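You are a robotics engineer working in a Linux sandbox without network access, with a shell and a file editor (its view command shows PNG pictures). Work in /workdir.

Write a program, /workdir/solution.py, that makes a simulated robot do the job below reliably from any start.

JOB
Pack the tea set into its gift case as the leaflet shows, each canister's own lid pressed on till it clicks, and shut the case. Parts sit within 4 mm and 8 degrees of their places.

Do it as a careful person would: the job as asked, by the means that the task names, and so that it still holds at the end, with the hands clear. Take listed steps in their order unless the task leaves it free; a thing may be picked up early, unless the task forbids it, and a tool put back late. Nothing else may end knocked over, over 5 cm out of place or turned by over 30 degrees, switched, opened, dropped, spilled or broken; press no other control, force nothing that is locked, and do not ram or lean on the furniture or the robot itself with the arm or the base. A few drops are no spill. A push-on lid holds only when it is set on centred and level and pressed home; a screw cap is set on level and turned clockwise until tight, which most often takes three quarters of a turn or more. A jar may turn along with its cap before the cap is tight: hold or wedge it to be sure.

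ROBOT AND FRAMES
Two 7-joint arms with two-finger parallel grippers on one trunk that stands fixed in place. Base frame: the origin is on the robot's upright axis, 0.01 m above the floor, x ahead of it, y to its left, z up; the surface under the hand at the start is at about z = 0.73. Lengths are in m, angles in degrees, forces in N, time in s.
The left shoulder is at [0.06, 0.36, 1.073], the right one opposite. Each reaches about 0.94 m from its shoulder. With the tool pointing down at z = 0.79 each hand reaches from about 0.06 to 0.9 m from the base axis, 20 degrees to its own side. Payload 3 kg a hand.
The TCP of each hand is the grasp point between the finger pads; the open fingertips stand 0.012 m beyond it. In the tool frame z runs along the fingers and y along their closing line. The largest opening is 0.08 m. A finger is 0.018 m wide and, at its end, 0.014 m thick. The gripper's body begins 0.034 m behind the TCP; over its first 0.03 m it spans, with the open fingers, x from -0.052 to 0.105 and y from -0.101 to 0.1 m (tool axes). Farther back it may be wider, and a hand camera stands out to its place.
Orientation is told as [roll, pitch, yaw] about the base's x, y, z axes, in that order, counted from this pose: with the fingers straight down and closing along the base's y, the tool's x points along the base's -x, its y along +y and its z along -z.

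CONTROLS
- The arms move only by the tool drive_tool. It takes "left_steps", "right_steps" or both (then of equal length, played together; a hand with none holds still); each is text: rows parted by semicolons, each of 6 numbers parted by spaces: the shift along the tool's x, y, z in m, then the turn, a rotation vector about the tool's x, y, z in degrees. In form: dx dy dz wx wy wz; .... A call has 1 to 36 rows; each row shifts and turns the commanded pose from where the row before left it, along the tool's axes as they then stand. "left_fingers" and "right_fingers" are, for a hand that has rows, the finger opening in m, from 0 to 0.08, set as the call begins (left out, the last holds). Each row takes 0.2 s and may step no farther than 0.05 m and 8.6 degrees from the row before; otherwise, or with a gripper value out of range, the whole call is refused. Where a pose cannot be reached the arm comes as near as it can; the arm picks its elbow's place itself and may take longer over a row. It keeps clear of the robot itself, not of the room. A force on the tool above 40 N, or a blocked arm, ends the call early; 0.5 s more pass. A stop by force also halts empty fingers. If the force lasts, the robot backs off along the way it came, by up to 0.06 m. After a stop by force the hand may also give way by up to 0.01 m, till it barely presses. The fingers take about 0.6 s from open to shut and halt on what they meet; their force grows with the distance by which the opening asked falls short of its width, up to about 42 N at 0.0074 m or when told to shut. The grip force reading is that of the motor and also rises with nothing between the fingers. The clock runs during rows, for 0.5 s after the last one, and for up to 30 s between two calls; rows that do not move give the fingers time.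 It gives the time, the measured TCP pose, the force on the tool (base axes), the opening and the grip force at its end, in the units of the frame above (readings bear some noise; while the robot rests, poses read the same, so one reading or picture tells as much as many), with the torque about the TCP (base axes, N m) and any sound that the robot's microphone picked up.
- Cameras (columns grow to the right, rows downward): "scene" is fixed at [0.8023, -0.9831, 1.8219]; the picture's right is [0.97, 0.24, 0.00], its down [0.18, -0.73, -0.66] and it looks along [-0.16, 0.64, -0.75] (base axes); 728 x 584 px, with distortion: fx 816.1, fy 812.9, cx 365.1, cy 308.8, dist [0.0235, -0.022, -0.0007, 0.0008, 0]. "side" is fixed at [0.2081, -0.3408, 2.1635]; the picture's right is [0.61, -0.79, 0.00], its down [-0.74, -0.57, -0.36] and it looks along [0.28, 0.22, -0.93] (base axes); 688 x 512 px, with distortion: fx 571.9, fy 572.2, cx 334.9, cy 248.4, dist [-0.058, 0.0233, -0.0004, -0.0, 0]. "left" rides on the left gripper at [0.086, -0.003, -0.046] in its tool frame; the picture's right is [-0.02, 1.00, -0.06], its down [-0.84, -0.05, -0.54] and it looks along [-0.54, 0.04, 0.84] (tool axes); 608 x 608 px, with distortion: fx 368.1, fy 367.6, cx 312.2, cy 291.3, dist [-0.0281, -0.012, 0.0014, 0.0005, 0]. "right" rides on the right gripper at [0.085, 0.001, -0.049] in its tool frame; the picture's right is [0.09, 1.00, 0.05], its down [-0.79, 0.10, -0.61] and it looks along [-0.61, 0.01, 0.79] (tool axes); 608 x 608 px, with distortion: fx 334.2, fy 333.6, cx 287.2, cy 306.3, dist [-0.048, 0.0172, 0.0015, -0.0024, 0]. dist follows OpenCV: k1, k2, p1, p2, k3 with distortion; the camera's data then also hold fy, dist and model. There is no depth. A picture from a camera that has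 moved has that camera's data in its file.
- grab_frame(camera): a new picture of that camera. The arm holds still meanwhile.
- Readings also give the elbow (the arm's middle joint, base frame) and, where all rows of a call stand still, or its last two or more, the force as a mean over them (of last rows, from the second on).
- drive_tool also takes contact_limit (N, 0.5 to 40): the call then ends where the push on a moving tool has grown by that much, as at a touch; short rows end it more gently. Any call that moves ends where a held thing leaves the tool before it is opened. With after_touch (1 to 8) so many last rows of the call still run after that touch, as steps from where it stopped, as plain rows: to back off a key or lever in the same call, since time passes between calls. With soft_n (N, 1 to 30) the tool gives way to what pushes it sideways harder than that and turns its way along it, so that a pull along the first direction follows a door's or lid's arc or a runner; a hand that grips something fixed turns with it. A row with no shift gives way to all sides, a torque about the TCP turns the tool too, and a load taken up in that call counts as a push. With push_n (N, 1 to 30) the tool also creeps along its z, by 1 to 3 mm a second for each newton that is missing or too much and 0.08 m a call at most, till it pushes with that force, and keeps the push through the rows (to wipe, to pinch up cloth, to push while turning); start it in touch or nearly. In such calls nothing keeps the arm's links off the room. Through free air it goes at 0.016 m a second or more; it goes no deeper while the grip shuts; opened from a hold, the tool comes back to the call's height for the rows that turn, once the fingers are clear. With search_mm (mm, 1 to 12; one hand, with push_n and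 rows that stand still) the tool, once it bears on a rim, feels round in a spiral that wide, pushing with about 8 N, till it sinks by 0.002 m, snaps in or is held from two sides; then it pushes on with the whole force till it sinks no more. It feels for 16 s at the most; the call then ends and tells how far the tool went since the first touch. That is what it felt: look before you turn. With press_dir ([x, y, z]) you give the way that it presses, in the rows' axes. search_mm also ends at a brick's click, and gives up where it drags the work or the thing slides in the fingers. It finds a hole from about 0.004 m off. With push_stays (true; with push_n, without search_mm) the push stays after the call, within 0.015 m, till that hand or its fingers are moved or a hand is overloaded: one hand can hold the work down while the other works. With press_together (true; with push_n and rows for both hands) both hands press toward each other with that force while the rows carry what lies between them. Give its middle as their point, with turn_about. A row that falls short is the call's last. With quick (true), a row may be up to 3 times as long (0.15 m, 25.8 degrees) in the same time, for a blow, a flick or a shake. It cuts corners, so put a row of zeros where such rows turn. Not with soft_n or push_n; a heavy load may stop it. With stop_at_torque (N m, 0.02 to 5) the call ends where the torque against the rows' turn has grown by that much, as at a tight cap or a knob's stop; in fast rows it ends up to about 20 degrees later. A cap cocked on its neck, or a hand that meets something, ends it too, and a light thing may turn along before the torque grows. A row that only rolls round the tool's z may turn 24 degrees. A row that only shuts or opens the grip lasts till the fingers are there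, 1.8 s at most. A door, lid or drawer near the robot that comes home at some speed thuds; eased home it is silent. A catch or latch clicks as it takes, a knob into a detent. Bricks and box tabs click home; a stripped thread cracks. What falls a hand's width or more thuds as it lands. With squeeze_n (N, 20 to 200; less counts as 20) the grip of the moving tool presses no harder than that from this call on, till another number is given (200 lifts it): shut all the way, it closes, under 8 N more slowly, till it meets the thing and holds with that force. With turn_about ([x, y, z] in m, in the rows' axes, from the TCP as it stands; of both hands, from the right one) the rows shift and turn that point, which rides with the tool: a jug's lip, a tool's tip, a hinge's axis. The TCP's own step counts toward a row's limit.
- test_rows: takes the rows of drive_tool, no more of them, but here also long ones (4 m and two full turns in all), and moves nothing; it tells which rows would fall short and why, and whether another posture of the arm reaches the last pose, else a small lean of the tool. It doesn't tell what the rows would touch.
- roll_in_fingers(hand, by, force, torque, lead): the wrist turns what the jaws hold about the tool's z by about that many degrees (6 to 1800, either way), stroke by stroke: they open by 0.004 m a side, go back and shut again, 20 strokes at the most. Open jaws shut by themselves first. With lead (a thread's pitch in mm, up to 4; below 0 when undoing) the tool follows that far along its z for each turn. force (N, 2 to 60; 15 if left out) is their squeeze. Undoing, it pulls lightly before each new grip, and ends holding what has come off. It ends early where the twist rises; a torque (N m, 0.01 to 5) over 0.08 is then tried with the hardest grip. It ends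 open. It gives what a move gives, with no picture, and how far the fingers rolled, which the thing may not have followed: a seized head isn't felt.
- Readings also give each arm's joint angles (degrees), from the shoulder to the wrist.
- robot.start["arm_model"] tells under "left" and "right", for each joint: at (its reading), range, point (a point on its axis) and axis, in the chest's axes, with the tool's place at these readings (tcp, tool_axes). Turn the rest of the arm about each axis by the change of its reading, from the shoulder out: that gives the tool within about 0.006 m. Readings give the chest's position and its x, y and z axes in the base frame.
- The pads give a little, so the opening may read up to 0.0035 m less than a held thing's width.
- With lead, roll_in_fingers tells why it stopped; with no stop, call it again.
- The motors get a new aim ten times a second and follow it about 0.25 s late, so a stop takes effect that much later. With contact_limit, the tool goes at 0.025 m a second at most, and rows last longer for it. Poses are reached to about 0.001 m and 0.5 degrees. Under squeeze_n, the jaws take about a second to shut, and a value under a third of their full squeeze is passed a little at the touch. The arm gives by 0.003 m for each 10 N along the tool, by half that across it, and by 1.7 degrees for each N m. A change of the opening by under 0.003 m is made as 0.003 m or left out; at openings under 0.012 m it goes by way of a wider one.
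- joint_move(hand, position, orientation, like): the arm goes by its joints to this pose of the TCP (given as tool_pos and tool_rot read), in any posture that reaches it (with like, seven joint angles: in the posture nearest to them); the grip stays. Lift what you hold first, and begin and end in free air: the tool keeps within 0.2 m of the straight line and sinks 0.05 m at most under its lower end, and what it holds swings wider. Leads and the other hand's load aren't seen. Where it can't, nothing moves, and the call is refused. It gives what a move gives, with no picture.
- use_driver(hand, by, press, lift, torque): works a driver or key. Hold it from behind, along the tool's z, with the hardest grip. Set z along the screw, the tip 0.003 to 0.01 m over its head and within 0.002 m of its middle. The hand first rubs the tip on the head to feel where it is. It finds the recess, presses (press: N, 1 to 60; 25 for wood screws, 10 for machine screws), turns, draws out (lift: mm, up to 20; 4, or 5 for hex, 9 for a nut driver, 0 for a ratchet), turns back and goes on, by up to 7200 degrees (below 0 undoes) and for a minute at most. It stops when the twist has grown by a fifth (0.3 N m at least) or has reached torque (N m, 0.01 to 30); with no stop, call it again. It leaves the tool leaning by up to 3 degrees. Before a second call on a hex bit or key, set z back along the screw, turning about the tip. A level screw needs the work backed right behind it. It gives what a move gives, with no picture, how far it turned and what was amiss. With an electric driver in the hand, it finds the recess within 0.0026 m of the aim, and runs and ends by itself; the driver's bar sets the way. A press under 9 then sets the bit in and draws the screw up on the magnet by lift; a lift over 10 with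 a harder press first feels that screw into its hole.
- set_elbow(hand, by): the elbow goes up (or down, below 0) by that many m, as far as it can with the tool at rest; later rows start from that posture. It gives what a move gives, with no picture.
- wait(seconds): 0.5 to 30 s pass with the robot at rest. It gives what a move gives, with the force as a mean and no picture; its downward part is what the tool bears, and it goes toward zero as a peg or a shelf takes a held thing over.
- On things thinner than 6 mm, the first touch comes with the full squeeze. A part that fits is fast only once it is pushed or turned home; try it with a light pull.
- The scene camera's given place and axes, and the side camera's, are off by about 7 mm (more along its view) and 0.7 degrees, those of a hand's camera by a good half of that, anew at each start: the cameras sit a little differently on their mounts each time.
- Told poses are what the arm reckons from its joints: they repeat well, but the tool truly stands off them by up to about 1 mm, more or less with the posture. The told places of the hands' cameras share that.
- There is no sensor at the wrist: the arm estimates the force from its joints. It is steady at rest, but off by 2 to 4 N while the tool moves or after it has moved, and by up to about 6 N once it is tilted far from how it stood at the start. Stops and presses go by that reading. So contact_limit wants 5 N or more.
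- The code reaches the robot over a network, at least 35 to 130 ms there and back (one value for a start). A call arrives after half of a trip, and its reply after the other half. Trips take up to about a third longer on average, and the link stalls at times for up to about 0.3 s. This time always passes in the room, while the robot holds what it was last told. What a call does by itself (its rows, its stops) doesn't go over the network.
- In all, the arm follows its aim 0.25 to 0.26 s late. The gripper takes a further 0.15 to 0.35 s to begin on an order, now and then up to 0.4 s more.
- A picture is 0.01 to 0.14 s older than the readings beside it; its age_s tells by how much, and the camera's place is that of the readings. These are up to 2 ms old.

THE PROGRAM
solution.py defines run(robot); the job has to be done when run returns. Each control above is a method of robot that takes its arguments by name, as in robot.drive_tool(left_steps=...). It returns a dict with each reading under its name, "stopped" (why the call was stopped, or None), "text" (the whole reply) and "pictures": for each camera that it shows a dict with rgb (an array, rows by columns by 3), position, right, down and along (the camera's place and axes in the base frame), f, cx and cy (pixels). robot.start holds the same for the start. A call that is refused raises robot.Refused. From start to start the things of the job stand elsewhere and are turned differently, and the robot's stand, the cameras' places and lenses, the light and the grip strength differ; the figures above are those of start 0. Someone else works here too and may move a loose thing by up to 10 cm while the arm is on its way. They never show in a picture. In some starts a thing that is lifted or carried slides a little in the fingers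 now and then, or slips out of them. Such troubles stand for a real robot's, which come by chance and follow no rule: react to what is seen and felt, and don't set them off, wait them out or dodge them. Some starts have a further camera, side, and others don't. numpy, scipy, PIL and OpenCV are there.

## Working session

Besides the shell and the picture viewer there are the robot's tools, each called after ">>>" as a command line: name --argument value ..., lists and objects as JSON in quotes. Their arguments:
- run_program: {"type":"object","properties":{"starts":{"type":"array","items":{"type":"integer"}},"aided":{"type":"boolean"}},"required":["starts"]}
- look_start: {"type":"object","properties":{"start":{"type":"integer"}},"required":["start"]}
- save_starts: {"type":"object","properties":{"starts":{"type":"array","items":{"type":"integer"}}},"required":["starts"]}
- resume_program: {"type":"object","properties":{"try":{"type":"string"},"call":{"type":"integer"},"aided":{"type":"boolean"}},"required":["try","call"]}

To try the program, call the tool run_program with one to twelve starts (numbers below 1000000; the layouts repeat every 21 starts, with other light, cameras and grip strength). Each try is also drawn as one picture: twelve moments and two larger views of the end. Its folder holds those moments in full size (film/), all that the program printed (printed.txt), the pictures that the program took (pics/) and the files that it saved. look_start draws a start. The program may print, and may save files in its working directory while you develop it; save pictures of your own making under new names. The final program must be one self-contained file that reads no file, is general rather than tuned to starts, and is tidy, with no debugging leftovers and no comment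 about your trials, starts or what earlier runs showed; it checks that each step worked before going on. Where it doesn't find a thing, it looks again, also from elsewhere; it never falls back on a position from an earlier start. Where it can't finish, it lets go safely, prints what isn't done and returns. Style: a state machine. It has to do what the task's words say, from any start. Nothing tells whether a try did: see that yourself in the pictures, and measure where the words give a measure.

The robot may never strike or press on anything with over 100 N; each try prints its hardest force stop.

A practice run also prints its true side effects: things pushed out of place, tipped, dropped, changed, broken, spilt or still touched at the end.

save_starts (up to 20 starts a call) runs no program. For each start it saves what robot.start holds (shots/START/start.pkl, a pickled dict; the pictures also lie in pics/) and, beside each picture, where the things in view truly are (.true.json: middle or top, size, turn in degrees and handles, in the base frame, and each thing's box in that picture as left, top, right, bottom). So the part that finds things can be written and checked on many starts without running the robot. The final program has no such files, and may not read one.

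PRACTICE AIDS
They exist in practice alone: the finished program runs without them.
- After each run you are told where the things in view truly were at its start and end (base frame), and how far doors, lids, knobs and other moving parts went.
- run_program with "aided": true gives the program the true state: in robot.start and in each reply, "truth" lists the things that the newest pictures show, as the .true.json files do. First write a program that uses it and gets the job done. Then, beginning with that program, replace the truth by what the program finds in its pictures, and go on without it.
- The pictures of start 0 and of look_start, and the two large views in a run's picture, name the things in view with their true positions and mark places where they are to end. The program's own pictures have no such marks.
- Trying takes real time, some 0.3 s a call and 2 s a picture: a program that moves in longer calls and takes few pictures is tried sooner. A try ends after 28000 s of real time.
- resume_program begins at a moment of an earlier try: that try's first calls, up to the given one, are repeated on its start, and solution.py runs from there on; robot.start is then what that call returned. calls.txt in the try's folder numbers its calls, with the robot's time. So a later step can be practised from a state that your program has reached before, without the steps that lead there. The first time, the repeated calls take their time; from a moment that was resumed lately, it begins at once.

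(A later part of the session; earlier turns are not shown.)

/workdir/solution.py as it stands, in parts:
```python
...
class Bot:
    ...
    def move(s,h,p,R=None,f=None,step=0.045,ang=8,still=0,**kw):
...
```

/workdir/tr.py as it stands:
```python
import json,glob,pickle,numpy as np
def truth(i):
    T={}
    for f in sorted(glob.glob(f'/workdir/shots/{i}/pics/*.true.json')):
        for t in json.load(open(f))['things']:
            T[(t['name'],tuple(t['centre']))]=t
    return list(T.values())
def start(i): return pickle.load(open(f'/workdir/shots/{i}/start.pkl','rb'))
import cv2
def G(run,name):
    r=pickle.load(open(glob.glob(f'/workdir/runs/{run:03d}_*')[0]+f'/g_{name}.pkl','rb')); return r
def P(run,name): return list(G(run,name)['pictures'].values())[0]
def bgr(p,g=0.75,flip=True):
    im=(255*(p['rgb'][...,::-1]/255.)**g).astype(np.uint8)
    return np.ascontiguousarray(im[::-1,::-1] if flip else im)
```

View /workdir/view/a.png

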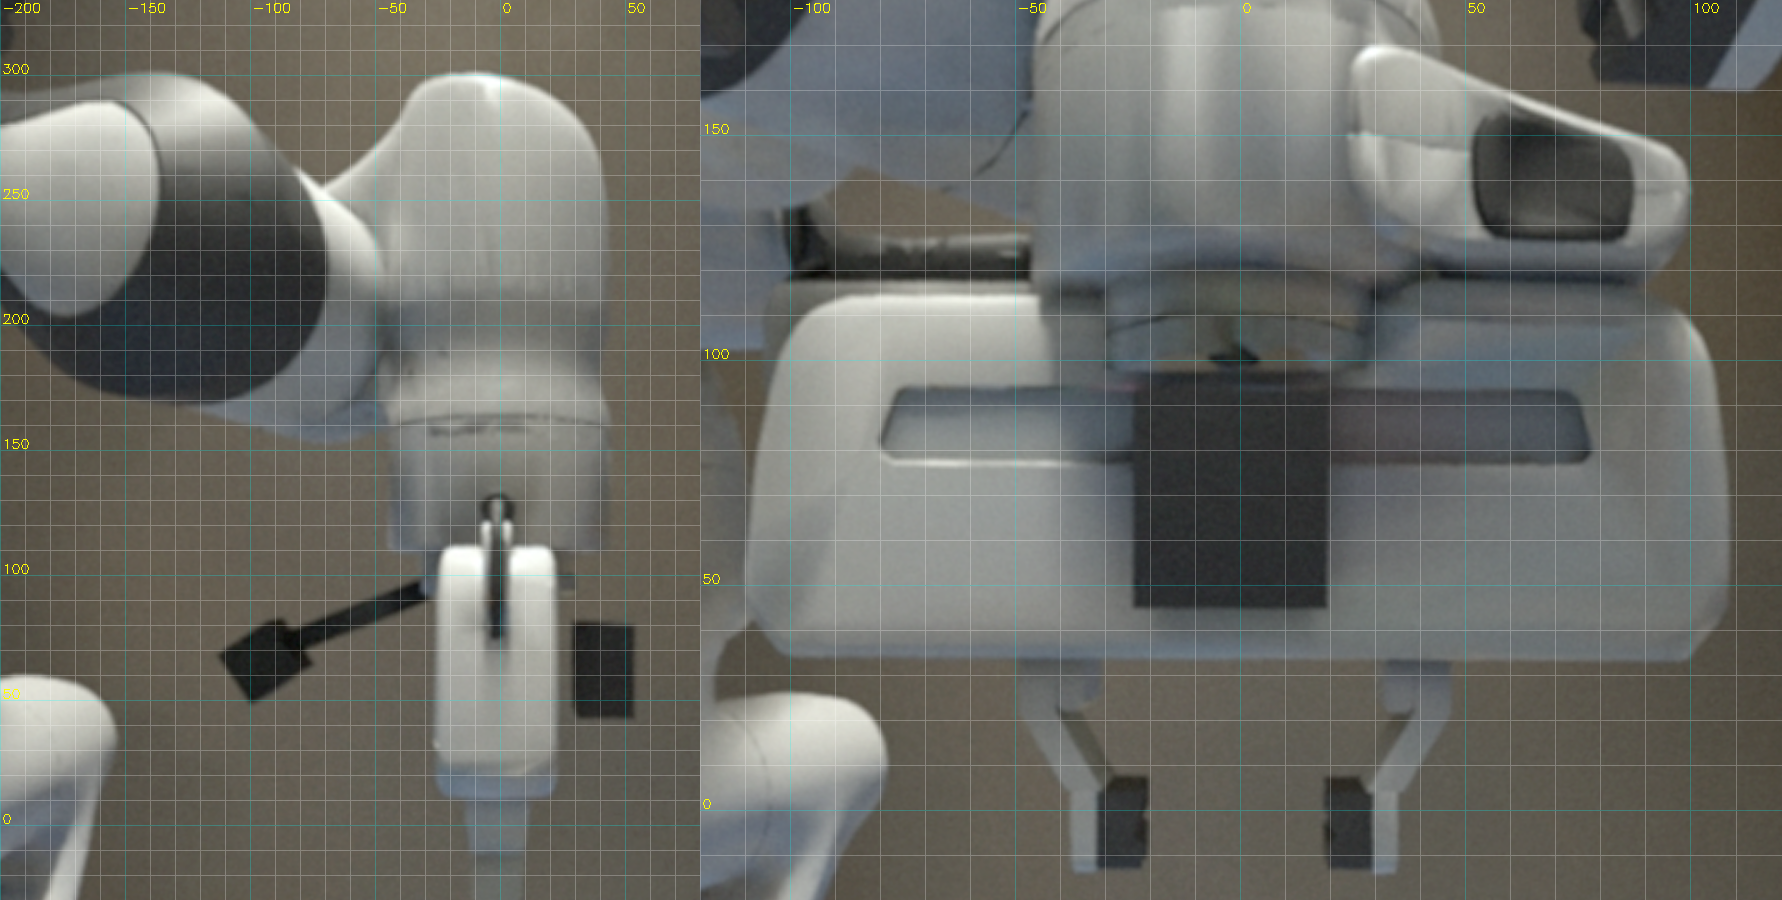

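```bash
cd /workdir
mkdir -p dev
cat > src/00_head.py <<'E'
"""Pack the tea set into its gift case and shut the case.

The hand cameras are calibrated on the wells of the case.  Every part is found
by fitting its outline to the pictures: on the table, in the fingers and in its
seat.  Moves are checked against a sphere model of the arm.  A state machine
(class Packer) takes the steps in the order of the leaflet.

Lengths are in metres and angles in degrees; tables of shapes are in mm at the
set's nominal size.
"""
import itertools

import cv2
import numpy as np
from scipy import ndimage
from scipy.optimize import least_squares, linear_sum_assignment
from scipy.spatial.transform import Rotation

MM = 1e-3
UP = np.array([0.0, 0.0, 1.0])
TOOL_DOWN = np.diag([-1.0, 1.0, -1.0])
TABLE_GUESS = 0.74


# ---------------------------------------------------------------- geometry

def unit(v):
    v = np.asarray(v, float)
    return v / np.maximum(np.linalg.norm(v, axis=-1, keepdims=True), 1e-12)


def length(v):
    return np.linalg.norm(v, axis=-1)


def wrap(angle):
    return (angle + 180.0) % 360.0 - 180.0


def turn(axis, angle):
    """Rotation matrix about 'x', 'y' or 'z'."""
    return Rotation.from_euler(axis, angle, degrees=True).as_matrix()


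def spin(rotvec):
    """Rotation matrix of a rotation vector in radians."""
    return Rotation.from_rotvec(rotvec).as_matrix()


def rotvec(matrix):
    return Rotation.from_matrix(matrix).as_rotvec()


def pose(position=(0, 0, 0), axes=np.eye(3)):
    frame = np.eye(4)
    frame[:3, :3], frame[:3, 3] = axes, position
    return frame


def tool_pose(position, yaw=0.0, pitch=0.0, roll=0.0):
    axes = Rotation.from_euler("xyz", [roll, pitch, yaw], degrees=True).as_matrix()
    return pose(position, axes @ TOOL_DOWN)


def shifted(frame, by):
    frame = np.array(frame)
    frame[..., :3, 3] += by
    return frame


def to_world(frame, points):
    return np.asarray(points, float) @ frame[:3, :3].T + frame[:3, 3]


def to_local(frame, points):
    return (np.asarray(points, float) - frame[:3, 3]) @ frame[:3, :3]


def heading(direction):
    return np.degrees(np.arctan2(direction[1], direction[0]))


def gap(a, b):
    """Distance and angle between two poses."""
    return length(a[:3, 3] - b[:3, 3]), np.degrees(length(rotvec(a[:3, :3].T @ b[:3, :3])))


def between(a, b, step, angle_step):
    """Evenly spaced poses after a, up to and including b."""
    distance, angle = gap(a, b)
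    count = int(max(1, np.ceil(distance / step - 1e-6), np.ceil(angle / angle_step - 1e-6)))
    swing = rotvec(a[:3, :3].T @ b[:3, :3])
    return [pose(a[:3, 3] + t * (b[:3, 3] - a[:3, 3]), a[:3, :3] @ spin(t * swing))
            for t in np.arange(1, count + 1) / count]


def circle(count):
    angle = np.arange(count) * 2 * np.pi / count
    return np.stack([np.cos(angle), np.sin(angle), np.zeros(count)], axis=1)


def corners(low, high):
    return np.array(list(itertools.product(*zip(low, high))), float)


def box_distance(points, low, high):
    """Signed distance from points to a box along the axes."""
    beyond = np.maximum(low - points, points - high)
    return length(np.maximum(beyond, 0)) + np.minimum(beyond.max(axis=-1), 0)


def softened(residuals, scale):
    """Residuals whose squares sum to a Cauchy loss, so that outliers count little."""
    return np.sign(residuals) * scale * np.sqrt(np.log1p((residuals / scale) ** 2))
E
cat > src/10_view.py <<'E'
# ---------------------------------------------------------------- pictures

def camera_pose(picture):
    u, _, vt = np.linalg.svd(np.stack([picture["right"], picture["down"], picture["along"]], axis=1))
    return pose(picture["position"], u @ vt)


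class Mount:
    """Where a camera sits on its hand: as told, and the correction found for that."""

    def __init__(self, picture, tool):
        self.told = np.linalg.inv(tool) @ camera_pose(picture)
        self.correction = np.zeros(6)

    def aimed(self, target, distance, yaw, pitch):
        """Tool pose that shows the target in the part of the picture free of the fingers."""
        sight = unit(self.told[:3, 2] - 0.2 * self.told[:3, 1])
        tool = tool_pose(target, yaw, pitch)
        return shifted(tool, -tool[:3, :3] @ (self.told[:3, 3] + distance * sight))


class View:
    """One picture of a hand camera with its geometry."""

    def __init__(self, picture, mount, opening):
        self.rgb = np.asarray(picture["rgb"])[..., :3].astype(np.float32)
        self.size = np.array(self.rgb.shape[1::-1])
        self.focal = np.array([picture["f"], picture.get("fy", picture["f"])])
        self.middle = np.array([picture["cx"], picture["cy"]])
        self.lens = np.array(picture.get("dist", np.zeros(5)), float)
        self.told = camera_pose(picture)
        self.mount = mount
        self.tool = self.told @ np.linalg.inv(mount.told)
        self.adjust(mount.correction)
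        self.open_area = self._outside_gripper(opening)

    def adjust(self, correction):
        self.frame = self.told @ pose(correction[:3], spin(correction[3:]))
        self.eye = self.frame[:3, 3]

    def project(self, points):
        local = to_local(self.frame, points)
        depth = np.maximum(local[..., 2], 1e-4)
        x, y = np.clip(local[..., 0] / depth, -1.5, 1.5), np.clip(local[..., 1] / depth, -1.5, 1.5)
        k1, k2, p1, p2, k3 = self.lens
        rr = np.minimum(x * x + y * y, 2.4)
        gain = 1 + rr * (k1 + rr * (k2 + rr * k3))
        bent = np.stack([x * gain + 2 * p1 * x * y + p2 * (rr + 2 * x * x),
                         y * gain + 2 * p2 * x * y + p1 * (rr + 2 * y * y)], axis=-1)
        return bent * self.focal + self.middle

    def normals(self, points, tangents):
        """Pixels of points on a curve, and the curve's normals in the picture."""
        pixels = self.project(points)
        along = unit(self.project(points + 0.2 * MM * tangents) - pixels)
        return pixels, np.stack([-along[:, 1], along[:, 0]], axis=1)

    def _outside_gripper(self, opening):
        area = np.ones(self.rgb.shape[:2], np.uint8)
        half = opening / 2 / MM
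        solids = [corners((-20, -104, -60), (21, 104, -33))]
        for side in (1, -1):
            tip = corners((-10, half - 1, -7), (10, half + 16, 13))
            root = corners((-11, half + 11, -40), (11, half + 27, -21))
            neck = np.vstack([corners((-10, half + 6, -7), (10, half + 16, -5)), root])
            solids += [tip * (1, side, 1), neck * (1, side, 1)]
        for solid in solids:
            solid = np.vstack([a + t * (b - a) for a, b in itertools.combinations(solid, 2)
                               for t in (0, 0.3, 0.5, 0.7, 1)])
            pixels = self.project(to_world(self.tool, solid * MM))
            cv2.fillConvexPoly(area, cv2.convexHull(np.round(pixels).astype(np.int32)), 0)
        margin = 7 if self.mount.correction.any() else 25
        return cv2.erode(area, np.ones((margin, margin), np.uint8))

    def shows(self, pixels):
        """Which pixels lie in the picture and clear of the hand's own gripper."""
        inside = ((pixels > 4) & (pixels < self.size - 5)).all(axis=-1)
        at = np.clip(np.round(pixels), 0, self.size - 1).astype(int)
        return inside & (self.open_area[at[..., 1], at[..., 0]] > 0)

    def yellowness(self):
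        return self.rgb[..., :2].mean(axis=2) - self.rgb[..., 2]


def sample(image, pixels):
    """The image's values at a list or a grid of pixels."""
    grid = np.asarray(pixels, np.float32)
    if grid.size == 0:
        return np.zeros(grid.shape[:-1] + image.shape[2:], np.float32)
    if grid.ndim == 2:
        return sample(image, grid[None])[0]
    return cv2.remap(image, grid, None, cv2.INTER_LINEAR, borderMode=cv2.BORDER_REPLICATE)


PROFILE_STEP = 0.25


def slopes(image, pixels, normals, reach):
    """Offsets along the normals, and the image's slope at each of them."""
    count = int(np.ceil(reach / PROFILE_STEP))
    offsets = np.arange(-count - 6, count + 7) * PROFILE_STEP
    line = pixels[:, None] + normals[:, None] * offsets[None, :, None]
    aside = normals[:, None, ::-1] * (1, -1)
    values = sum(sample(image, line + k * aside) for k in (-1, 0, 1)) / 3
    slope = ndimage.gaussian_filter1d(values, 0.6 / PROFILE_STEP, axis=1, order=1) / PROFILE_STEP
    return offsets[6:-6], slope[:, 6:-6]


def peaks(offsets, response):
    """Offset and height of the best peak in each row; height 0 where there is none."""
    left, mid, right = response[:, :-2], response[:, 1:-1], response[:, 2:]
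    is_peak = (mid >= left) & (mid > right)
    worth = np.where(is_peak, mid, 0) * np.exp(-0.5 * (offsets[1:-1] / offsets[-1]) ** 2)
    at = np.arange(len(response)), worth.argmax(axis=1)
    bend = np.minimum(left[at] - 2 * mid[at] + right[at], -1e-9)
    fine = np.clip(0.5 * (left[at] - right[at]) / bend, -1, 1)
    return offsets[1:-1][at[1]] + PROFILE_STEP * fine, np.where(is_peak[at], mid[at], 0)


def flat_grid(low, high, step, height):
    """Points of a level plane; the first index runs along x, the second along y."""
    x, y = np.meshgrid(np.arange(low[0], high[0], step), np.arange(low[1], high[1], step), indexing="ij")
    return np.stack([x, y, np.full_like(x, height)], axis=-1)
E
cat > src/20_case.py <<'E'
# ---------------------------------------------------------------- the case
# Its frame lies in the middle of the insert's top face, with y toward the hinge.

WELLS = np.array([  # x, y, radius
    (-79, 64, 35.1), (37, 66, 27.9),
    (-109, -12, 22.85), (-39, -12, 22.85), (31, -12, 22.85),
    (-109, -78, 22.8), (-39, -78, 22.8), (31, -78, 22.8),
    (109, 72, 22.65), (109, 0, 22.65), (109, -72, 22.65)])
CASE_BOX = np.array([(-150, -115, -26), (150, 115, 4)], float)
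HINGE = np.array([0, 115.5, 4.5])
# Boxes of the lid, from the hinge, as they lie when it is shut.
LID_BOX = np.array([(-150, -230, 0), (150, 0, 53)], float)
LID_TAB = np.array([(-27, -249, 16), (27, -230, 26)], float)
LID_BOARDS = np.array([[(-150, -230, 47), (150, 0, 53)],
                       [(-150, -230, 0), (150, -224, 53)], [(-150, -6, 0), (150, 0, 53)],
                       [(-150, -230, 0), (-144, 0, 53)], [(144, -230, 0), (150, 0, 53)], LID_TAB], float)
WORK_AREA = np.array([(0.15, -0.72), (1.12, 0.68)])


class Case:
    def __init__(self, position, yaw, scale=1.0):
        self.state = np.array([*position, np.radians(yaw), scale], float)
        self.lid_angle = None

    @property
    def frame(self):
        return pose(self.state[:3], spin(UP * self.state[3]))

    @property
    def yaw(self):
        return np.degrees(self.state[3])

    @property
    def mm(self):
        """A nominal millimetre of this set, in metres."""
        return self.state[4] * MM

    @property
    def table(self):
        return self.state[2] + CASE_BOX[0, 2] * self.mm

    def at(self, points):
        return to_world(self.frame, np.asarray(points, float) * self.mm)

    def lid_frame(self, angle=None):
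        return self.frame @ pose(HINGE * self.mm, turn("x", -(self.lid_angle if angle is None else angle)))

    def base_distance(self, points):
        return box_distance(to_local(self.frame, points), *CASE_BOX * self.mm)

    def lid_distance(self, points, angle=None, boards=LID_BOARDS):
        local = to_local(self.lid_frame(angle), points)
        return np.min([box_distance(local, *board * self.mm) for board in boards], axis=0)

    def _behind(self, frame, box, eye, points):
        start = to_local(frame, eye)
        run = to_local(frame, points) - start
        run = np.where(np.abs(run) < 1e-9, 1e-9, run)
        a, b = (box[0] * self.mm - start) / run, (box[1] * self.mm - start) / run
        enter, leave = np.minimum(a, b).max(axis=-1), np.maximum(a, b).min(axis=-1)
        return (enter < leave) & (enter < 1) & (leave > 0)

    def behind_lid(self, eye, points):
        if self.lid_angle is None:
            return np.zeros(points.shape[:-1], bool)
        return self._behind(self.lid_frame(), LID_BOX + [[-2], [2]], eye, points)

    def hides(self, eye, points):
        base = CASE_BOX - [(0, 0, 0), (0, 0, 3)]
        return self.behind_lid(eye, points) | self._behind(self.frame, base, eye, points)

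    def well_rims(self):
        """Points on the upper edges of the wells, and the directions along them."""
        ring = circle(36)
        local = np.pad(WELLS[:, None, :2], ((0, 0), (0, 0), (0, 1))) + ring * WELLS[:, 2, None, None]
        along = np.tile(np.cross(UP, ring), (len(WELLS), 1)) @ self.frame[:3, :3].T
        return self.at(local.reshape(-1, 3)), along

    def match_wells(self, view, reach, hidden=None):
        """The well edges that a view shows: which rim points, at which pixels, with which normals."""
        points, along = self.well_rims()
        pixels, normals = view.normals(points, along)
        expected = view.shows(pixels) & ~self.behind_lid(view.eye, points)
        if hidden is not None:
            expected &= ~hidden(view.eye, points)
        offset, strength = peaks(*slopes(view.yellowness(), pixels, normals, reach))
        found = expected & (strength > 3)
        return found, (pixels + normals * offset[:, None])[found], normals[found], int(expected.sum())


def insert_pattern(yaw, scale, step):
    """What the insert looks like from above: +1 on the foam, -1 in the wells and around it."""
    reach = 0.225
    local = flat_grid((-reach, -reach), (reach + step / 2,) * 2, step, 0.0) @ turn("z", yaw) / (scale * MM)
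    outside = np.maximum(np.abs(local[..., 0]) - 145, np.abs(local[..., 1]) - 110)
    in_well = (length(local[..., None, :2] - WELLS[:, :2]) < WELLS[:, 2]).any(axis=-1)
    foam, border = (outside < 0) & ~in_well, (outside >= 0) & (outside < 15)
    return (foam / foam.sum() - 0.7 * in_well / in_well.sum() - 0.3 * border / border.sum()).astype(np.float32)


def find_case(views, height, scales=(0.96, 1.02, 1.08)):
    """The rough place of the case, from the pattern of its yellow insert; None if it isn't seen."""
    step = 0.005
    grid = flat_grid(WORK_AREA[0] - 0.1, WORK_AREA[1] + 0.1, step, height)
    total, count = np.zeros(grid.shape[:2], np.float32), np.zeros(grid.shape[:2], np.float32)
    for view in views:
        pixels = view.project(grid)
        red, green, blue = np.moveaxis(sample(view.rgb, pixels), -1, 0)
        yellow = np.clip((np.minimum(red, green) - blue) / (green + 25) * 5 - 0.7, 0, 1) * (red > 0.9 * green)
        weight = view.shows(pixels) / length(grid - view.eye) ** 4
        total += yellow * weight
        count += weight
    picture = total / np.maximum(count, 1e-6)
    best, found = 0.15, None
    for yaw, scale in itertools.product(range(-180, 180, 3), scales):
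        pattern = insert_pattern(yaw, scale, step)
        _, score, _, (col, row) = cv2.minMaxLoc(cv2.matchTemplate(picture, pattern, cv2.TM_CCORR))
        if score > best:
            best, found = score, Case(grid[row + len(pattern) // 2, col + len(pattern) // 2], yaw, scale)
    return found


def calibrate(case, views):
    """Fit the case and the camera mounts to the views; returns the share of well edges that agree."""
    mounts = list(dict.fromkeys(view.mount for view in views))
    first = 6 + 6 * len(mounts)
    spread = np.concatenate([[0.05, 0.05, 0.02, 1.0, 0.1, 1.0],
                             np.tile([0.003] * 3 + [0.006] * 3, len(mounts)),
                             np.tile([0.0004] * 3 + [0.0008] * 3, len(views))])
    centre = np.zeros(len(spread))
    centre[:5] = case.state
    x = np.zeros(len(spread))
    x[6:first] = np.concatenate([mount.correction for mount in mounts]) / spread[6:first]

    def apply(x):
        values = centre + x * spread
        case.state = values[:5]
        for mount, correction in zip(mounts, values[6:first].reshape(-1, 6)):
            mount.correction = correction
        for view, wobble in zip(views, values[first:].reshape(-1, 6)):
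            view.adjust(view.mount.correction + wobble)
        return values[5]

    def misses(x, matches):
        edge_bias = apply(x)
        points = case.well_rims()[0]
        return np.concatenate([((view.project(points[found]) - pixels) * normals).sum(axis=1) + edge_bias
                               for view, (found, pixels, normals, _) in zip(views, matches)])

    for reach in (12, 8, 4, 2, 2):
        apply(x)
        matches = [case.match_wells(view, reach) for view in views]
        x = least_squares(lambda x: np.concatenate([softened(misses(x, matches), 0.15 * reach) / 0.7, x]),
                          x, method="lm", max_nfev=8 * len(x)).x
    agreeing = (np.abs(misses(x, matches)) < 0.7).sum()
    return agreeing / max(1, sum(match[3] for match in matches))


def measure_lid(case, views, angles):
    """The angle at which the lid's edges match the views best, and the share of them that is seen."""
    ends = corners(*LID_BOX)
    lines = [(a, b) for a, b in itertools.combinations(ends, 2) if (a != b).sum() == 1 and min(a[1], b[1]) < 0]
    local = np.vstack([np.linspace(a, b, int(length(b - a) / 8))[1:-1] for a, b in lines])
    along = np.vstack([np.tile(unit(b - a), (int(length(b - a) / 8) - 2, 1)) for a, b in lines])
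    scores = []
    for angle in angles:
        frame = case.lid_frame(angle)
        points = to_world(frame, local * case.mm)
        total, count = 0.0, 30
        for view in views:
            eye = to_local(frame, view.eye) / case.mm
            facing = (((local == LID_BOX[0]) & (eye < LID_BOX[0])) | ((local == LID_BOX[1]) & (eye > LID_BOX[1])))
            pixels, normals = view.normals(points, along @ frame[:3, :3].T)
            seen = view.shows(pixels) & facing.any(axis=1)
            if seen.any():
                slope = length(slopes(view.rgb, pixels[seen], normals[seen], 1.0)[1]).mean(axis=1)
                total += (slope / (slope + 6)).sum()
                count += seen.sum()
        scores.append(total / count)
    return float(angles[int(np.argmax(scores))]), max(scores)
E
cat > src/50_arm.py <<'E'
# ---------------------------------------------------------------- the arms

class Arm:
    """Kinematics of one arm, for many joint vectors at once (radians)."""

    def __init__(self, model, chest):
        self.reference = np.radians(model["at"])
        self.low, self.high = np.radians(model["range"]).T
        self.points = to_world(chest, model["point"])
        self.axes = unit(np.array(model["axis"]) @ chest[:3, :3].T)
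        self.tool = chest @ pose(model["tcp"], Rotation.from_matrix(np.array(model["tool_axes"]).T).as_matrix())
        self.shoulder = self.points[0]
        self.cross = np.array([np.cross(np.eye(3), axis) for axis in self.axes])
        self.balls = self._link_balls()

    def _link_balls(self):
        """Spheres (link, centre, radius) that cover the arm from the upper arm to the wrist."""
        shoulder, upper, elbow, wrist = self.points[[1, 2, 3, 4]]
        inward = [axis * -np.sign(axis[1] * shoulder[1]) for axis in self.axes]
        fore = self.axes[4] * np.sign(self.axes[4] @ (wrist - elbow))
        back = -self.tool[:3, 2]
        balls = [(1, shoulder + t * (upper - shoulder), 0.065) for t in (0.3, 0.55, 0.8)]
        balls += [(2, elbow + t * inward[3], 0.06) for t in (-0.055, 0.0, 0.055)]
        balls += [(4, wrist - a * fore + b * inward[5], r) for a, b, r in (
            (0.32, 0, 0.06), (0.27, 0, 0.06), (0.22, 0.005, 0.06), (0.18, 0.045, 0.048), (0.14, 0.075, 0.036),
            (0.105, 0.085, 0.034), (0.07, 0.09, 0.036), (0.035, 0.085, 0.044), (0, 0.08, 0.052), (0, 0.04, 0.052))]
        balls += [(5, wrist + t * inward[5], 0.05) for t in (-0.005, 0.015)]
        balls += [(5, self.tool[:3, 3] + h * back, 0.047) for h in (0.135, 0.165, 0.195, 0.225, 0.255)]
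        return balls

    def forward(self, joints):
        """Tool poses, and the motion of every link from the reference posture."""
        links, frame = [], np.eye(4)
        for k, angle in enumerate((joints - self.reference).T):
            sin, cos = np.sin(angle)[:, None, None], np.cos(angle)[:, None, None]
            step = np.tile(np.eye(4), (len(joints), 1, 1))
            step[:, :3, :3] += sin * self.cross[k] + (1 - cos) * (self.cross[k] @ self.cross[k])
            step[:, :3, 3] = self.points[k] - step[:, :3, :3] @ self.points[k]
            frame = frame @ step
            links.append(frame)
        return frame @ self.tool, links

    def solve(self, targets, joints, rounds=12):
        """Joint angles for the target poses by least motion from those given, and which were reached."""
        joints = np.array(np.broadcast_to(joints, (len(targets), 7)))
        for remaining in range(rounds, -1, -1):
            tools, links = self.forward(joints)
            error = np.hstack([targets[:, :3, 3] - tools[:, :3, 3],
                               0.3 * rotvec(targets[:, :3, :3] @ tools[:, :3, :3].transpose(0, 2, 1))])
            if remaining == 0 or np.abs(error).max() < 2e-4:
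                break
            columns = []
            for k, link in enumerate(links):
                axis = link[:, :3, :3] @ self.axes[k]
                lever = tools[:, :3, 3] - link[:, :3, :3] @ self.points[k] - link[:, :3, 3]
                columns.append(np.hstack([np.cross(axis, lever), 0.3 * axis]))
            jacobian = np.stack(columns, axis=2)
            square = jacobian @ jacobian.transpose(0, 2, 1) + 2e-4 * np.eye(6)
            step = (jacobian.transpose(0, 2, 1) @ np.linalg.solve(square, error[..., None]))[..., 0]
            joints += step / np.maximum(1, np.abs(step).max(axis=1, keepdims=True) / 0.5)
        return joints, (length(error) < 1.5 * MM) & (self.slack(joints) > 0)

    def slack(self, joints):
        """Degrees left to the nearest joint limit or to a stretched elbow."""
        to_limit = np.degrees(np.minimum(joints - self.low, self.high - joints).min(axis=1)) - 3
        return np.minimum(to_limit, np.degrees(joints[:, 3]) - 36)

    def natural(self, targets):
        """Like solve, from a posture with the elbow up and the arm turned toward each target."""
        offset = targets[:, :3, 3] - 0.2 * targets[:, :3, 2] - self.shoulder
        bearing = np.arctan2(offset[:, 1], offset[:, 0])
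        yaw = np.arctan2(-targets[:, 0, 1], targets[:, 1, 1])
        stretch = np.clip((length(offset[:, :2]) - 0.42) / 0.2, -1, 1.7)[:, None]
        joints = np.radians([0, -5, 0, 140, 0, 45, 0] + stretch * [0, 30, 0, -40, 0, 8, 0])
        joints[:, 0] = bearing * self.axes[0, 2]
        middle = (self.low[6] + self.high[6]) / 2
        joints[:, 6] = middle + np.radians(wrap(np.degrees((yaw - bearing) * self.axes[6, 2] - middle)))
        joints = self.solve(targets, joints)[0]
        joints[:, 6] = middle + np.radians(wrap(np.degrees(joints[:, 6] - middle)))
        return self.solve(targets, joints, 0)

    def spheres(self, joints):
        links = self.forward(joints)[1]
        centres = [links[link][:, :3, :3] @ centre + links[link][:, :3, 3] for link, centre, _ in self.balls]
        return np.stack(centres, axis=1), np.array([radius for _, _, radius in self.balls])


def gripper_spheres(opening, mount):
    """Spheres (centres in the tool frame, radii) of the gripper's body, and of its fingers."""
    body = [(0, y, z, r) for y in np.linspace(-84, 84, 11) for z, r in ((-53, 20), (-80, 24))]
    body += [(0, y, -118, 31) for y in (-70, -35, 0, 35, 70)]
    body += [(x, y, -43, 9) for x in (-10, 10) for y in (-94, -78, -62, -46, 46, 62, 78, 94)]
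    body += [(-41, y, z, 14) for y in (-8, 8) for z in (-55, -73)]
    lens = (mount.told[:3, 3] - 0.016 * mount.told[:3, 2]) / MM
    body += [(*lens, 22)] + [(*(lens + t * ((30, 0, -93) - lens)), 9) for t in (0.4, 0.6, 0.8)]
    half = opening / 2 / MM
    fingers = [(x, side * (half + y), z, 7.5) for side in (1, -1) for x in (-3.5, 3.5)
               for y, z in ((8, 5.5), (8, -3), (13, -13), (19, -23), (19, -31))]
    return [(table[:, :3], table[:, 3]) for table in (np.array(body) * MM, np.array(fingers) * MM)]
E
cat > src/60_hand.py <<'E'
# ---------------------------------------------------------------- moving

class Link:
    """The robot, and its latest readings."""

    def __init__(self, robot):
        self.robot = robot
        self.readings = robot.start

    def call(self, control, **arguments):
        self.readings = getattr(self.robot, control)(**arguments)
        return self.readings


class Hand:
    """One arm with its gripper and camera."""

    def __init__(self, link, name):
        self.link, self.name = link, name
        start = link.readings
        chest = pose(start["chest position"], np.array(start["chest axes"]).T)
        self.arm = Arm(start["arm_model"][name], chest)
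        self.aim = self.tool
        self.mount = Mount(self._picture(), self.tool)

    def _reading(self, key):
        return np.array(self.link.readings[f"{self.name}_{key}"], float)

    def _picture(self):
        return self.link.robot.grab_frame(camera=self.name)["pictures"][self.name]

    @property
    def tool(self):
        roll, pitch, yaw = self._reading("tool_rot")
        return tool_pose(self._reading("tool_pos"), yaw, pitch, roll)

    @property
    def joints(self):
        return np.radians(self._reading("joint angles"))

    @property
    def opening(self):
        return float(self._reading("opening"))

    @property
    def force(self):
        return self._reading("ft_force")

    def look(self):
        return View(self._picture(), self.mount, self.opening)

    def follow(self, waypoints, step=0.045, fingers=None, rest=0, **options):
        """Drive through the poses and rest for so many rows; returns why it was stopped, or None."""
        poses = [self.aim]
        for waypoint in waypoints:
            poses += between(poses[-1], waypoint, step, 8.0)
        poses += poses[-1:] * rest
        if fingers is not None:
            options[f"{self.name}_fingers"] = float(np.clip(fingers, 0, 0.08))
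        for first in range(0, len(poses) - 1, 36):
            batch = poses[first:first + 37]
            moves = [np.linalg.inv(a) @ b for a, b in zip(batch, batch[1:])]
            rows = [" ".join(f"{v:.6f}" for v in (*move[:3, 3], *np.degrees(rotvec(move[:3, :3])))) for move in moves]
            stopped = self.link.call("drive_tool", **{f"{self.name}_steps": "; ".join(rows)}, **options)["stopped"]
            distance, angle = gap(batch[-1], self.tool)
            if stopped or distance > 0.004 or angle > 1.5:
                self.aim = self.tool
                return stopped or "fell short"
            self.aim = batch[-1]
        return None

    def swing(self, target, joints):
        """Go to a pose by the joints, in the posture given."""
        roll_pitch_yaw = Rotation.from_matrix(target[:3, :3] @ TOOL_DOWN).as_euler("xyz", degrees=True)
        stopped = self.link.call("joint_move", hand=self.name, position=target[:3, 3].tolist(),
                                 orientation=roll_pitch_yaw.tolist(), like=np.degrees(joints).tolist())["stopped"]
        self.aim = self.tool
        return stopped
E
cat > dev/rec.py <<'E'
import pickle as _pk, time as _time, traceback as _tb
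class Rec:
    "records every call for offline replay"
    def __init__(s,robot):
        s._r=robot; s.start=robot.start; s.Refused=robot.Refused; s.log=[('start',{},s._slim(robot.start))]; s.n=0
    def _slim(s,r):
        r=dict(r); r['pictures']={k:dict(p,rgb=cv2.imencode('.png',np.asarray(p['rgb']),[cv2.IMWRITE_PNG_COMPRESSION,1])[1] if False else None) for k,p in r.get('pictures',{}).items()}; return r
    def __getattr__(s,name):
        def f(**kw):
            s.n+=1
            try: r=getattr(s._r,name)(**kw)
            except s.Refused as e:
                s.log.append((name,kw,str(e))); raise
            s.log.append((name,kw,s._slim(r))); return r
        return f
    def save(s): _pk.dump(s.log,open('log.pkl','wb'))
_run=run
def run(robot):
    r=Rec(robot)
    try: _run(r)
    except Exception: print(_tb.format_exc()); raise
    finally: r.save()
E
cat > dev/collect.py <<'E'
def hop(h,T,z=1.13):
    a=h.aim.copy(); a[2,3]=max(a[2,3],z); b=T.copy(); b[2,3]=max(b[2,3],z)
    q,ok=h.arm.natural(np.array([T]))
    if not ok[0]: return False
    y0=heading(np.cross(a[:3,1],UP)); y1=heading(np.cross(b[:3,1],UP))
    d=np.degrees((q[0]-h.joints)@(h.arm.axes[0,2]*np.array([1,0,1,0,0,0,-1])))
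    d=d+wrap(y1-y0-d)
    m=tool_pose((a[:3,3]+b[:3,3])/2,y0+d/2,10)
    r=h.follow([a,m,b,T],rest=1)
    print(h.name,r,np.degrees(q[0]).round(),np.degrees(h.joints))
    return True
def run(robot):
    link=Link(robot); H={n:Hand(link,n) for n in('left','right')}
    park={n:tool_pose([0.34,s*0.36,1.2]) for n,s in(('left',1),('right',-1))}
    for n,h in H.items(): hop(h,park[n])
    views=[]
    for n,pts in(('left',[(0.42,0.36),(0.72,0.33),(0.76,0.1),(0.42,0.1)]),('right',[(0.42,-0.44),(0.72,-0.42),(0.8,-0.17),(0.42,-0.16)])):
        h=H[n]
        for p in pts:
            hop(h,h.mount.aimed([*p,TABLE_GUESS],0.47,0,18)); views.append(h.look())
        hop(h,park[n])
    case=find_case(views,TABLE_GUESS+0.026); print(case.state,case.yaw)
    for n,h in H.items():
        for dy,d,p in((0,0.40,25),(90,0.42,0),(180,0.45,30),(-90,0.42,0)):
            if hop(h,h.mount.aimed(case.at([0,-20,0]),d,case.yaw+90+dy,p)): views.append(h.look())
        hop(h,park[n])
    h=H['left']
    hop(h,tool_pose([0.8,0.27,1.11],0,-18)); h.look()
E
cat > build.py <<'E'
import sys,glob
parts=[open(f).read().strip('\n') for f in sorted(glob.glob('/workdir/src/*.py'))]
open('/workdir/core.py','w').write('\n\n\n'.join(parts)+'\n')
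if sys.argv[1:]!=['core']:
    parts+=[open(f'/workdir/dev/{a}.py').read() for a in sys.argv[1:]]
    open('/workdir/solution.py','w').write('\n\n\n'.join(parts).rstrip('\n')+'\n')
E
python3 build.py collect rec; python3 - <<'E'
from core import *
import tr,time
s=tr.start(0)
for n in('left','right'):
    a=Arm(s['arm_model'][n],pose(s['chest position']))
    T=np.array([tool_pose(s[n+'_tool_pos']),tool_pose([0.557,0,1.048],70,20),tool_pose([0.52,-0.13,1.06],-110,20)])
    q,ok=a.natural(T); print(np.degrees(q).round(1),ok)
print(a.forward(np.radians([[19.6, 25.2, 24.1, 87.3, -18.7, 88.0, -23.0]]))[0].round(3),T[1].round(3))
E
```

```text
[[ 16.4  17.2   0.  108.1  -0.   54.7  16.4]
 [ 23.8  10.7   7.9 110.1  21.8  57.1  89.9]
 [ 57.1  30.1  -7.3  77.3 -13.6  83.4 -56.7]] [ True  True  True]
[[ 10.5 -16.9  -0.  145.7  -0.   51.2  10.5]
 [ 42.5  23.5  -4.   87.6  -8.7  86.2 -29.5]
 [ 21.8 -10.7   1.7 136.6  22.2  42.2 118.5]] [ True  True False]
[[[-3.220e-01 -9.390e-01 -1.180e-01  5.570e-01]
  [-8.840e-01  3.430e-01 -3.180e-01 -1.000e-03]
  [ 3.390e-01  2.000e-03 -9.410e-01  1.048e+00]
  [ 0.000e+00  0.000e+00  0.000e+00  1.000e+00]]] [[-0.321 -0.94  -0.117  0.557]
 [-0.883  0.342 -0.321  0.   ]
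 [ 0.342  0.    -0.94   1.048]
 [ 0.     0.     0.     1.   ]]
```

>>> run_program --starts '[1,12,4]' --aided true

```text
start 1: the program ran to its end; ended at 67 s after 36 calls; force stops 0; side effects: none; picture: runs/005_start1/film.png
truly, at the start (base frame, m): wooden gift case middle [0.499, 0.17, 0.751], turned -16.0 degrees; small clay teapot middle [0.638, 0.552, 0.759], turned -102.0 degrees; small clay lid middle [0.512, 0.439, 0.747], turned -139.0 degrees; green serving beaker middle [0.685, -0.154, 0.763], turned 90.0 degrees; tea strainer middle [0.474, 0.513, 0.749], turned 47.0 degrees; white tasting cup middle [0.72, 0.198, 0.756], turned -59.0 degrees; white tasting cup middle [0.808, 0.272, 0.756], turned 44.0 degrees; white tasting cup middle [0.6, -0.036, 0.756], turned -88.0 degrees; green tasting cup middle [0.801, 0.1, 0.756], turned -151.0 degrees; green tasting cup middle [0.699, -0.066, 0.756], turned 157.0 degrees; green tasting cup middle [0.346, 0.514, 0.756], turned 149.0 degrees; red tea canister middle [0.601, -0.2, 0.765], turned 46.0 degrees; black tea canister middle [0.572, 0.513, 0.765], turned 2.0 degrees; blue tea canister middle [0.567, 0.663, 0.765], turned 165.0 degrees; red canister lid middle [0.394, -0.091, 0.743], turned -23.0 degrees; black canister lid middle [0.84, 0.039, 0.743], turned -125.0 degrees
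truly, at the end (base frame, m): wooden gift case middle [0.499, 0.17, 0.751], turned -16.0 degrees; small clay teapot middle [0.638, 0.552, 0.759], turned -102.0 degrees; small clay lid middle [0.512, 0.439, 0.747], turned -139.0 degrees; green serving beaker middle [0.685, -0.154, 0.763], turned 90.0 degrees; tea strainer middle [0.474, 0.513, 0.749], turned 47.0 degrees; white tasting cup middle [0.72, 0.198, 0.756], turned -59.0 degrees; white tasting cup middle [0.808, 0.272, 0.756], turned 44.0 degrees; white tasting cup middle [0.6, -0.036, 0.756], turned -88.0 degrees; green tasting cup middle [0.801, 0.1, 0.756], turned -151.0 degrees; green tasting cup middle [0.699, -0.066, 0.756], turned 157.0 degrees; green tasting cup middle [0.346, 0.514, 0.756], turned 149.0 degrees; red tea canister middle [0.601, -0.2, 0.765], turned 46.0 degrees; black tea canister middle [0.572, 0.513, 0.765], turned 2.0 degrees; blue tea canister middle [0.567, 0.663, 0.765], turned 165.0 degrees; red canister lid middle [0.394, -0.091, 0.743], turned -23.0 degrees; black canister lid middle [0.84, 0.039, 0.743], turned -125.0 degrees
left None [  0. -51.   0. 143.   0.  88.   0.] [ -6.7 -51.3   4.4 142.7   3.4  88.6  -4. ]
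right None [ -0. -51.  -0. 143.  -0.  88.  -0.] [ 13.4 -51.8  -8.7 142.6  -6.7  89.1   8.3]
left None [ -1. -22.   0. 130.  -0.  90.  -1.] [ -7.9 -22.2   5.8 130.1   1.2  89.7  -2.8]
left None [  1.  41.   0.  46.   0. 111.   2.] [ -2.2  40.7   7.5  47.3  -3.6 109.9   3.7]
left None [ 29. -10.   1. 119.   9.  87.  28.] [  9.2 -10.7  19.5 118.7  11.8  87.6  25.9]
left None [  0. -51.   0. 143.   0.  88.   0.] [-1.000e-01 -5.120e+01  1.000e-01  1.429e+02  3.000e-01  8.840e+01
 -2.000e-01]
right None [ -6. -12.  -0. 120.  -2.  90.  -6.] [ 13.8 -13.  -18.5 120.3  -5.3  90.1  -2.8]
right None [ 24.  -4.   1. 112.   8.  89.  24.] [ 25.3  -4.5  -0.3 112.2   7.5  88.6  23.7]
right None [ -0. -51.  -0. 143.  -0.  88.  -0.] [ 17.7 -52.6 -11.2 142.7  -9.   89.2  11. ]
[ 0.5         0.175       0.766      -0.26179939  1.02      ] -14.999999999999998
left None [  8. -14.   2. 133.  28.  66.  72.] [ -8.7 -14.   17.4 132.4  31.6  67.9  68.9]
left None [  25.    3.    0.  111.    0.   66. -170.] [   5.3    3.4   19.8  110.6   -1.2   66.4 -169.4]
left None [ 51.   0.  -6. 110. -26.  86. -55.] [ 10.8   0.4  34.  109.9 -25.8  86.2 -54.7]
left None [ 26. -29.   0. 144.   0.  65.  11.] [ -3.6 -33.1  26.6 143.5  15.2  67.4  -1.9]
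left None [  0. -51.   0. 143.   0.  88.   0.] [-12.2 -51.7   7.9 142.7   6.2  88.8  -7.5]
right None [  45.   22.   -0.   82.    0.   76. -120.] [  49.    22.4   -4.5   81.7    1.8   76.  -120.4]
right None [54. 22. -0. 82.  0. 76. 69.] [ 75.   24.  -26.1  82.1  10.8  76.5  63.5]
right None [ -0. -51.  -0. 143.  -0.  88.  -0.] [ 53.1 -64.1 -30.1 140.7 -27.   98.7  34.4]
left None [ 8. 25. -1. 84. -2. 54.  8.] [ -6.   26.1  17.   83.1 -12.1  54.7  13.8]

start 12: the program ran to its end; ended at 54 s after 27 calls; force stops 0; side effects: none; picture: runs/005_start12/film.png
truly, at the start (base frame, m): wooden gift case middle [0.788, -0.151, 0.751], turned 85.0 degrees; small clay teapot middle [0.49, 0.203, 0.758], turned 25.0 degrees; small clay lid middle [0.741, -0.388, 0.747], turned 154.0 degrees; green serving beaker middle [0.401, -0.272, 0.761], turned -70.0 degrees; tea strainer middle [0.809, 0.241, 0.748], turned 36.0 degrees; white tasting cup middle [0.387, -0.176, 0.755], turned -19.0 degrees; white tasting cup middle [0.664, 0.129, 0.755], turned 52.0 degrees; white tasting cup middle [0.673, 0.283, 0.755], turned -111.0 degrees; green tasting cup middle [0.553, 0.006, 0.755], turned -155.0 degrees; green tasting cup middle [0.558, -0.257, 0.755], turned 75.0 degrees; green tasting cup middle [0.745, 0.089, 0.755], turned -50.0 degrees; red tea canister middle [0.539, -0.14, 0.763], turned 101.0 degrees; black tea canister middle [0.376, -0.002, 0.763], turned -174.0 degrees; blue tea canister middle [0.731, -0.485, 0.763], turned -148.0 degrees; red canister lid middle [0.415, -0.361, 0.743], turned 113.0 degrees; black canister lid middle [0.544, 0.318, 0.743], turned -81.0 degrees
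truly, at the end (base frame, m): wooden gift case middle [0.788, -0.151, 0.751], turned 85.0 degrees; small clay teapot middle [0.49, 0.203, 0.758], turned 25.0 degrees; small clay lid middle [0.741, -0.388, 0.747], turned 154.0 degrees; green serving beaker middle [0.401, -0.272, 0.761], turned -70.0 degrees; tea strainer middle [0.809, 0.241, 0.748], turned 36.0 degrees; white tasting cup middle [0.387, -0.176, 0.755], turned -19.0 degrees; white tasting cup middle [0.664, 0.129, 0.755], turned 52.0 degrees; white tasting cup middle [0.673, 0.283, 0.755], turned -111.0 degrees; green tasting cup middle [0.553, 0.006, 0.755], turned -155.0 degrees; green tasting cup middle [0.558, -0.257, 0.755], turned 75.0 degrees; green tasting cup middle [0.745, 0.089, 0.755], turned -50.0 degrees; red tea canister middle [0.539, -0.14, 0.763], turned 101.0 degrees; black tea canister middle [0.376, -0.002, 0.763], turned -174.0 degrees; blue tea canister middle [0.731, -0.485, 0.763], turned -148.0 degrees; red canister lid middle [0.415, -0.361, 0.743], turned 113.0 degrees; black canister lid middle [0.544, 0.318, 0.743], turned -81.0 degrees
left None [ -0. -51.  -0. 143.  -0.  88.  -0.] [  2.1 -51.1  -1.4 142.7  -1.   88.4   1.1]
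right None [  0. -51.  -0. 143.  -0.  88.  -0.] [  2.7 -51.2  -1.8 142.8  -1.2  88.3   1.5]
left None [  2. -19.  -0. 127.   1.  90.   2.] [  2.9 -19.4  -0.7 127.3   0.6  90.    2. ]
left None [ 30.  -6.   2. 114.  10.  87.  30.] [ 14.   -6.   16.9 113.8  10.9  87.8  28.9]
left None [ -0. -51.  -0. 143.  -0.  88.  -0.] [  4.6 -51.   -3.1 142.5  -2.4  88.7   2.6]
right None [-14. -20.   0. 129.  -4.  89. -13.] [ -0.6 -20.  -11.3 128.4  -7.1  89.   -9.1]
right None [ -6.  43.  -1.  44.  -2. 111.  -7.] [ -2.1  43.1  -9.   44.    3.3 110.9  -8.8]
right None [ 22. -16.   0. 125.   7.  87.  21.] [ 17.3 -15.9   4.5 125.1   7.8  87.2  20.2]
right None [  0. -51.  -0. 143.  -0.  88.  -0.] [ 10.7 -51.5  -6.9 142.6  -5.3  88.8   6.5]
[ 0.79       -0.15        0.766       1.46607657  0.96      ] 84.0
left None [  42.   48.   -7.   52.   -9.   60. -145.] [  30.9   48.2   13.7   51.6  -26.6   61.2 -139. ]
left None [ -0. -51.  -0. 143.  -0.  88.  -0.] [  5.2 -51.2  -3.5 142.6  -2.7  88.6   3.1]
right None [  26.   22.   -6.   95.  -13.   41. -146.] [  28.6   21.8   -9.6   95.4  -11.1   41.1 -146.7]
right None [  0. -51.  -0. 143.  -0.  88.  -0.] [ 12.4 -51.7  -7.9 142.6  -6.1  88.9   7.4]
left None [ 8. 25. -1. 84. -2. 53.  8.] [ 8.4 25.  -1.3 83.7 -1.8 53.6  8. ]

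start 4: the program ran to its end; ended at 60 s after 32 calls; force stops 0; side effects: none; picture: runs/005_start4/film.png
truly, at the start (base frame, m): wooden gift case middle [0.48, -0.058, 0.758], turned 82.0 degrees; small clay teapot middle [0.381, 0.379, 0.766], turned -95.0 degrees; small clay lid middle [0.655, -0.472, 0.754], turned -94.0 degrees; green serving beaker middle [0.562, 0.212, 0.77], turned -110.0 degrees; tea strainer middle [0.752, 0.174, 0.755], turned -25.0 degrees; white tasting cup middle [0.669, 0.265, 0.763], turned 178.0 degrees; white tasting cup middle [0.662, 0.192, 0.763], turned 163.0 degrees; white tasting cup middle [0.466, -0.375, 0.763], turned 94.0 degrees; green tasting cup middle [0.665, 0.366, 0.763], turned -49.0 degrees; green tasting cup middle [0.718, 0.059, 0.763], turned -154.0 degrees; green tasting cup middle [0.714, -0.297, 0.763], turned -83.0 degrees; red tea canister middle [0.748, -0.161, 0.772], turned 117.0 degrees; black tea canister middle [0.323, 0.216, 0.772], turned -112.0 degrees; blue tea canister middle [0.579, -0.337, 0.772], turned 63.0 degrees; red canister lid middle [0.857, -0.282, 0.75], turned 0.0 degrees; black canister lid middle [0.542, 0.32, 0.75], turned -177.0 degrees
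truly, at the end (base frame, m): wooden gift case middle [0.48, -0.058, 0.758], turned 82.0 degrees; small clay teapot middle [0.381, 0.379, 0.766], turned -95.0 degrees; small clay lid middle [0.655, -0.472, 0.754], turned -94.0 degrees; green serving beaker middle [0.562, 0.212, 0.77], turned -110.0 degrees; tea strainer middle [0.752, 0.174, 0.755], turned -25.0 degrees; white tasting cup middle [0.669, 0.265, 0.763], turned 178.0 degrees; white tasting cup middle [0.662, 0.192, 0.763], turned 163.0 degrees; white tasting cup middle [0.466, -0.375, 0.763], turned 94.0 degrees; green tasting cup middle [0.665, 0.366, 0.763], turned -49.0 degrees; green tasting cup middle [0.718, 0.059, 0.763], turned -154.0 degrees; green tasting cup middle [0.714, -0.297, 0.763], turned -83.0 degrees; red tea canister middle [0.748, -0.161, 0.772], turned 117.0 degrees; black tea canister middle [0.323, 0.216, 0.772], turned -112.0 degrees; blue tea canister middle [0.579, -0.337, 0.772], turned 63.0 degrees; red canister lid middle [0.857, -0.282, 0.75], turned 0.0 degrees; black canister lid middle [0.542, 0.32, 0.75], turned -177.0 degrees
left None [ -0. -51.   0. 143.  -0.  88.  -0.] [ -0.9 -51.3   0.6 142.9   0.4  88.3  -0.5]
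right None [  0. -51.   0. 143.  -0.  88.   0.] [  8.8 -51.3  -5.7 142.6  -4.3  88.8   5.1]
left None [  0. -12.  -0. 120.   0.  91.   0.] [-1.000e+00 -1.230e+01  9.000e-01  1.197e+02  2.000e-01  9.060e+01
 -1.000e-01]
left None [ 26.  -1.   2. 107.   8.  90.  27.] [ 11.   -1.1  16.9 107.5   8.7  89.5  26.4]
left None [ -0. -51.   0. 143.  -0.  88.  -0.] [  2.4 -51.3  -1.7 143.   -1.3  88.2   1.5]
right None [ -7. -16.  -0. 124.  -2.  90.  -7.] [  8.1 -16.6 -13.5 124.   -5.1  90.3  -3.4]
right None [ 25.  -8.   1. 116.   8.  89.  24.] [ 20.   -8.1   5.4 115.9   8.5  88.5  24. ]
right None [  0. -51.   0. 143.  -0.  88.   0.] [ 12.4 -51.9  -8.  142.7  -6.3  88.8   7.4]
[ 0.48       -0.06        0.766       1.46607657  1.08      ] 84.0
left None [  57.  -10.   -3.  134.  -28.   43. -113.] [  47.7  -10.6    6.5  133.7  -25.7   42.6 -114.6]
left None [ 40.   4.  -0. 106.  -0.  70. -56.] [ 38.6   4.4   1.6 106.   -0.3  69.8 -55.6]
left None [ -0. -51.   0. 143.  -0.  88.  -0.] [ 13.3 -51.8  -8.7 142.7  -6.8  89.1   8.3]
right None [  42.  -23.    1.  146.  -27.   44. -113.] [  58.   -24.   -13.9  145.4  -34.7   46.8 -107.9]
right None [ 20.  39.   6.  53.  13. 114.  34.] [ 35.3  40.4 -22.3  51.7  27.4 117.4  27.3]
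right None [ 29. -14.   0. 129.  -0.  66. -55.] [ 53.6 -15.4 -22.5 128.6  -6.5  65.9 -49.4]
right None [  0. -51.   0. 143.  -0.  88.   0.] [ 24.3 -53.8 -15.3 142.5 -12.3  90.3  15.1]
left None [ 8. 25. -1. 84. -2. 53.  8.] [ 15.7  25.3 -10.5  83.7   3.1  53.5   5.2]
```

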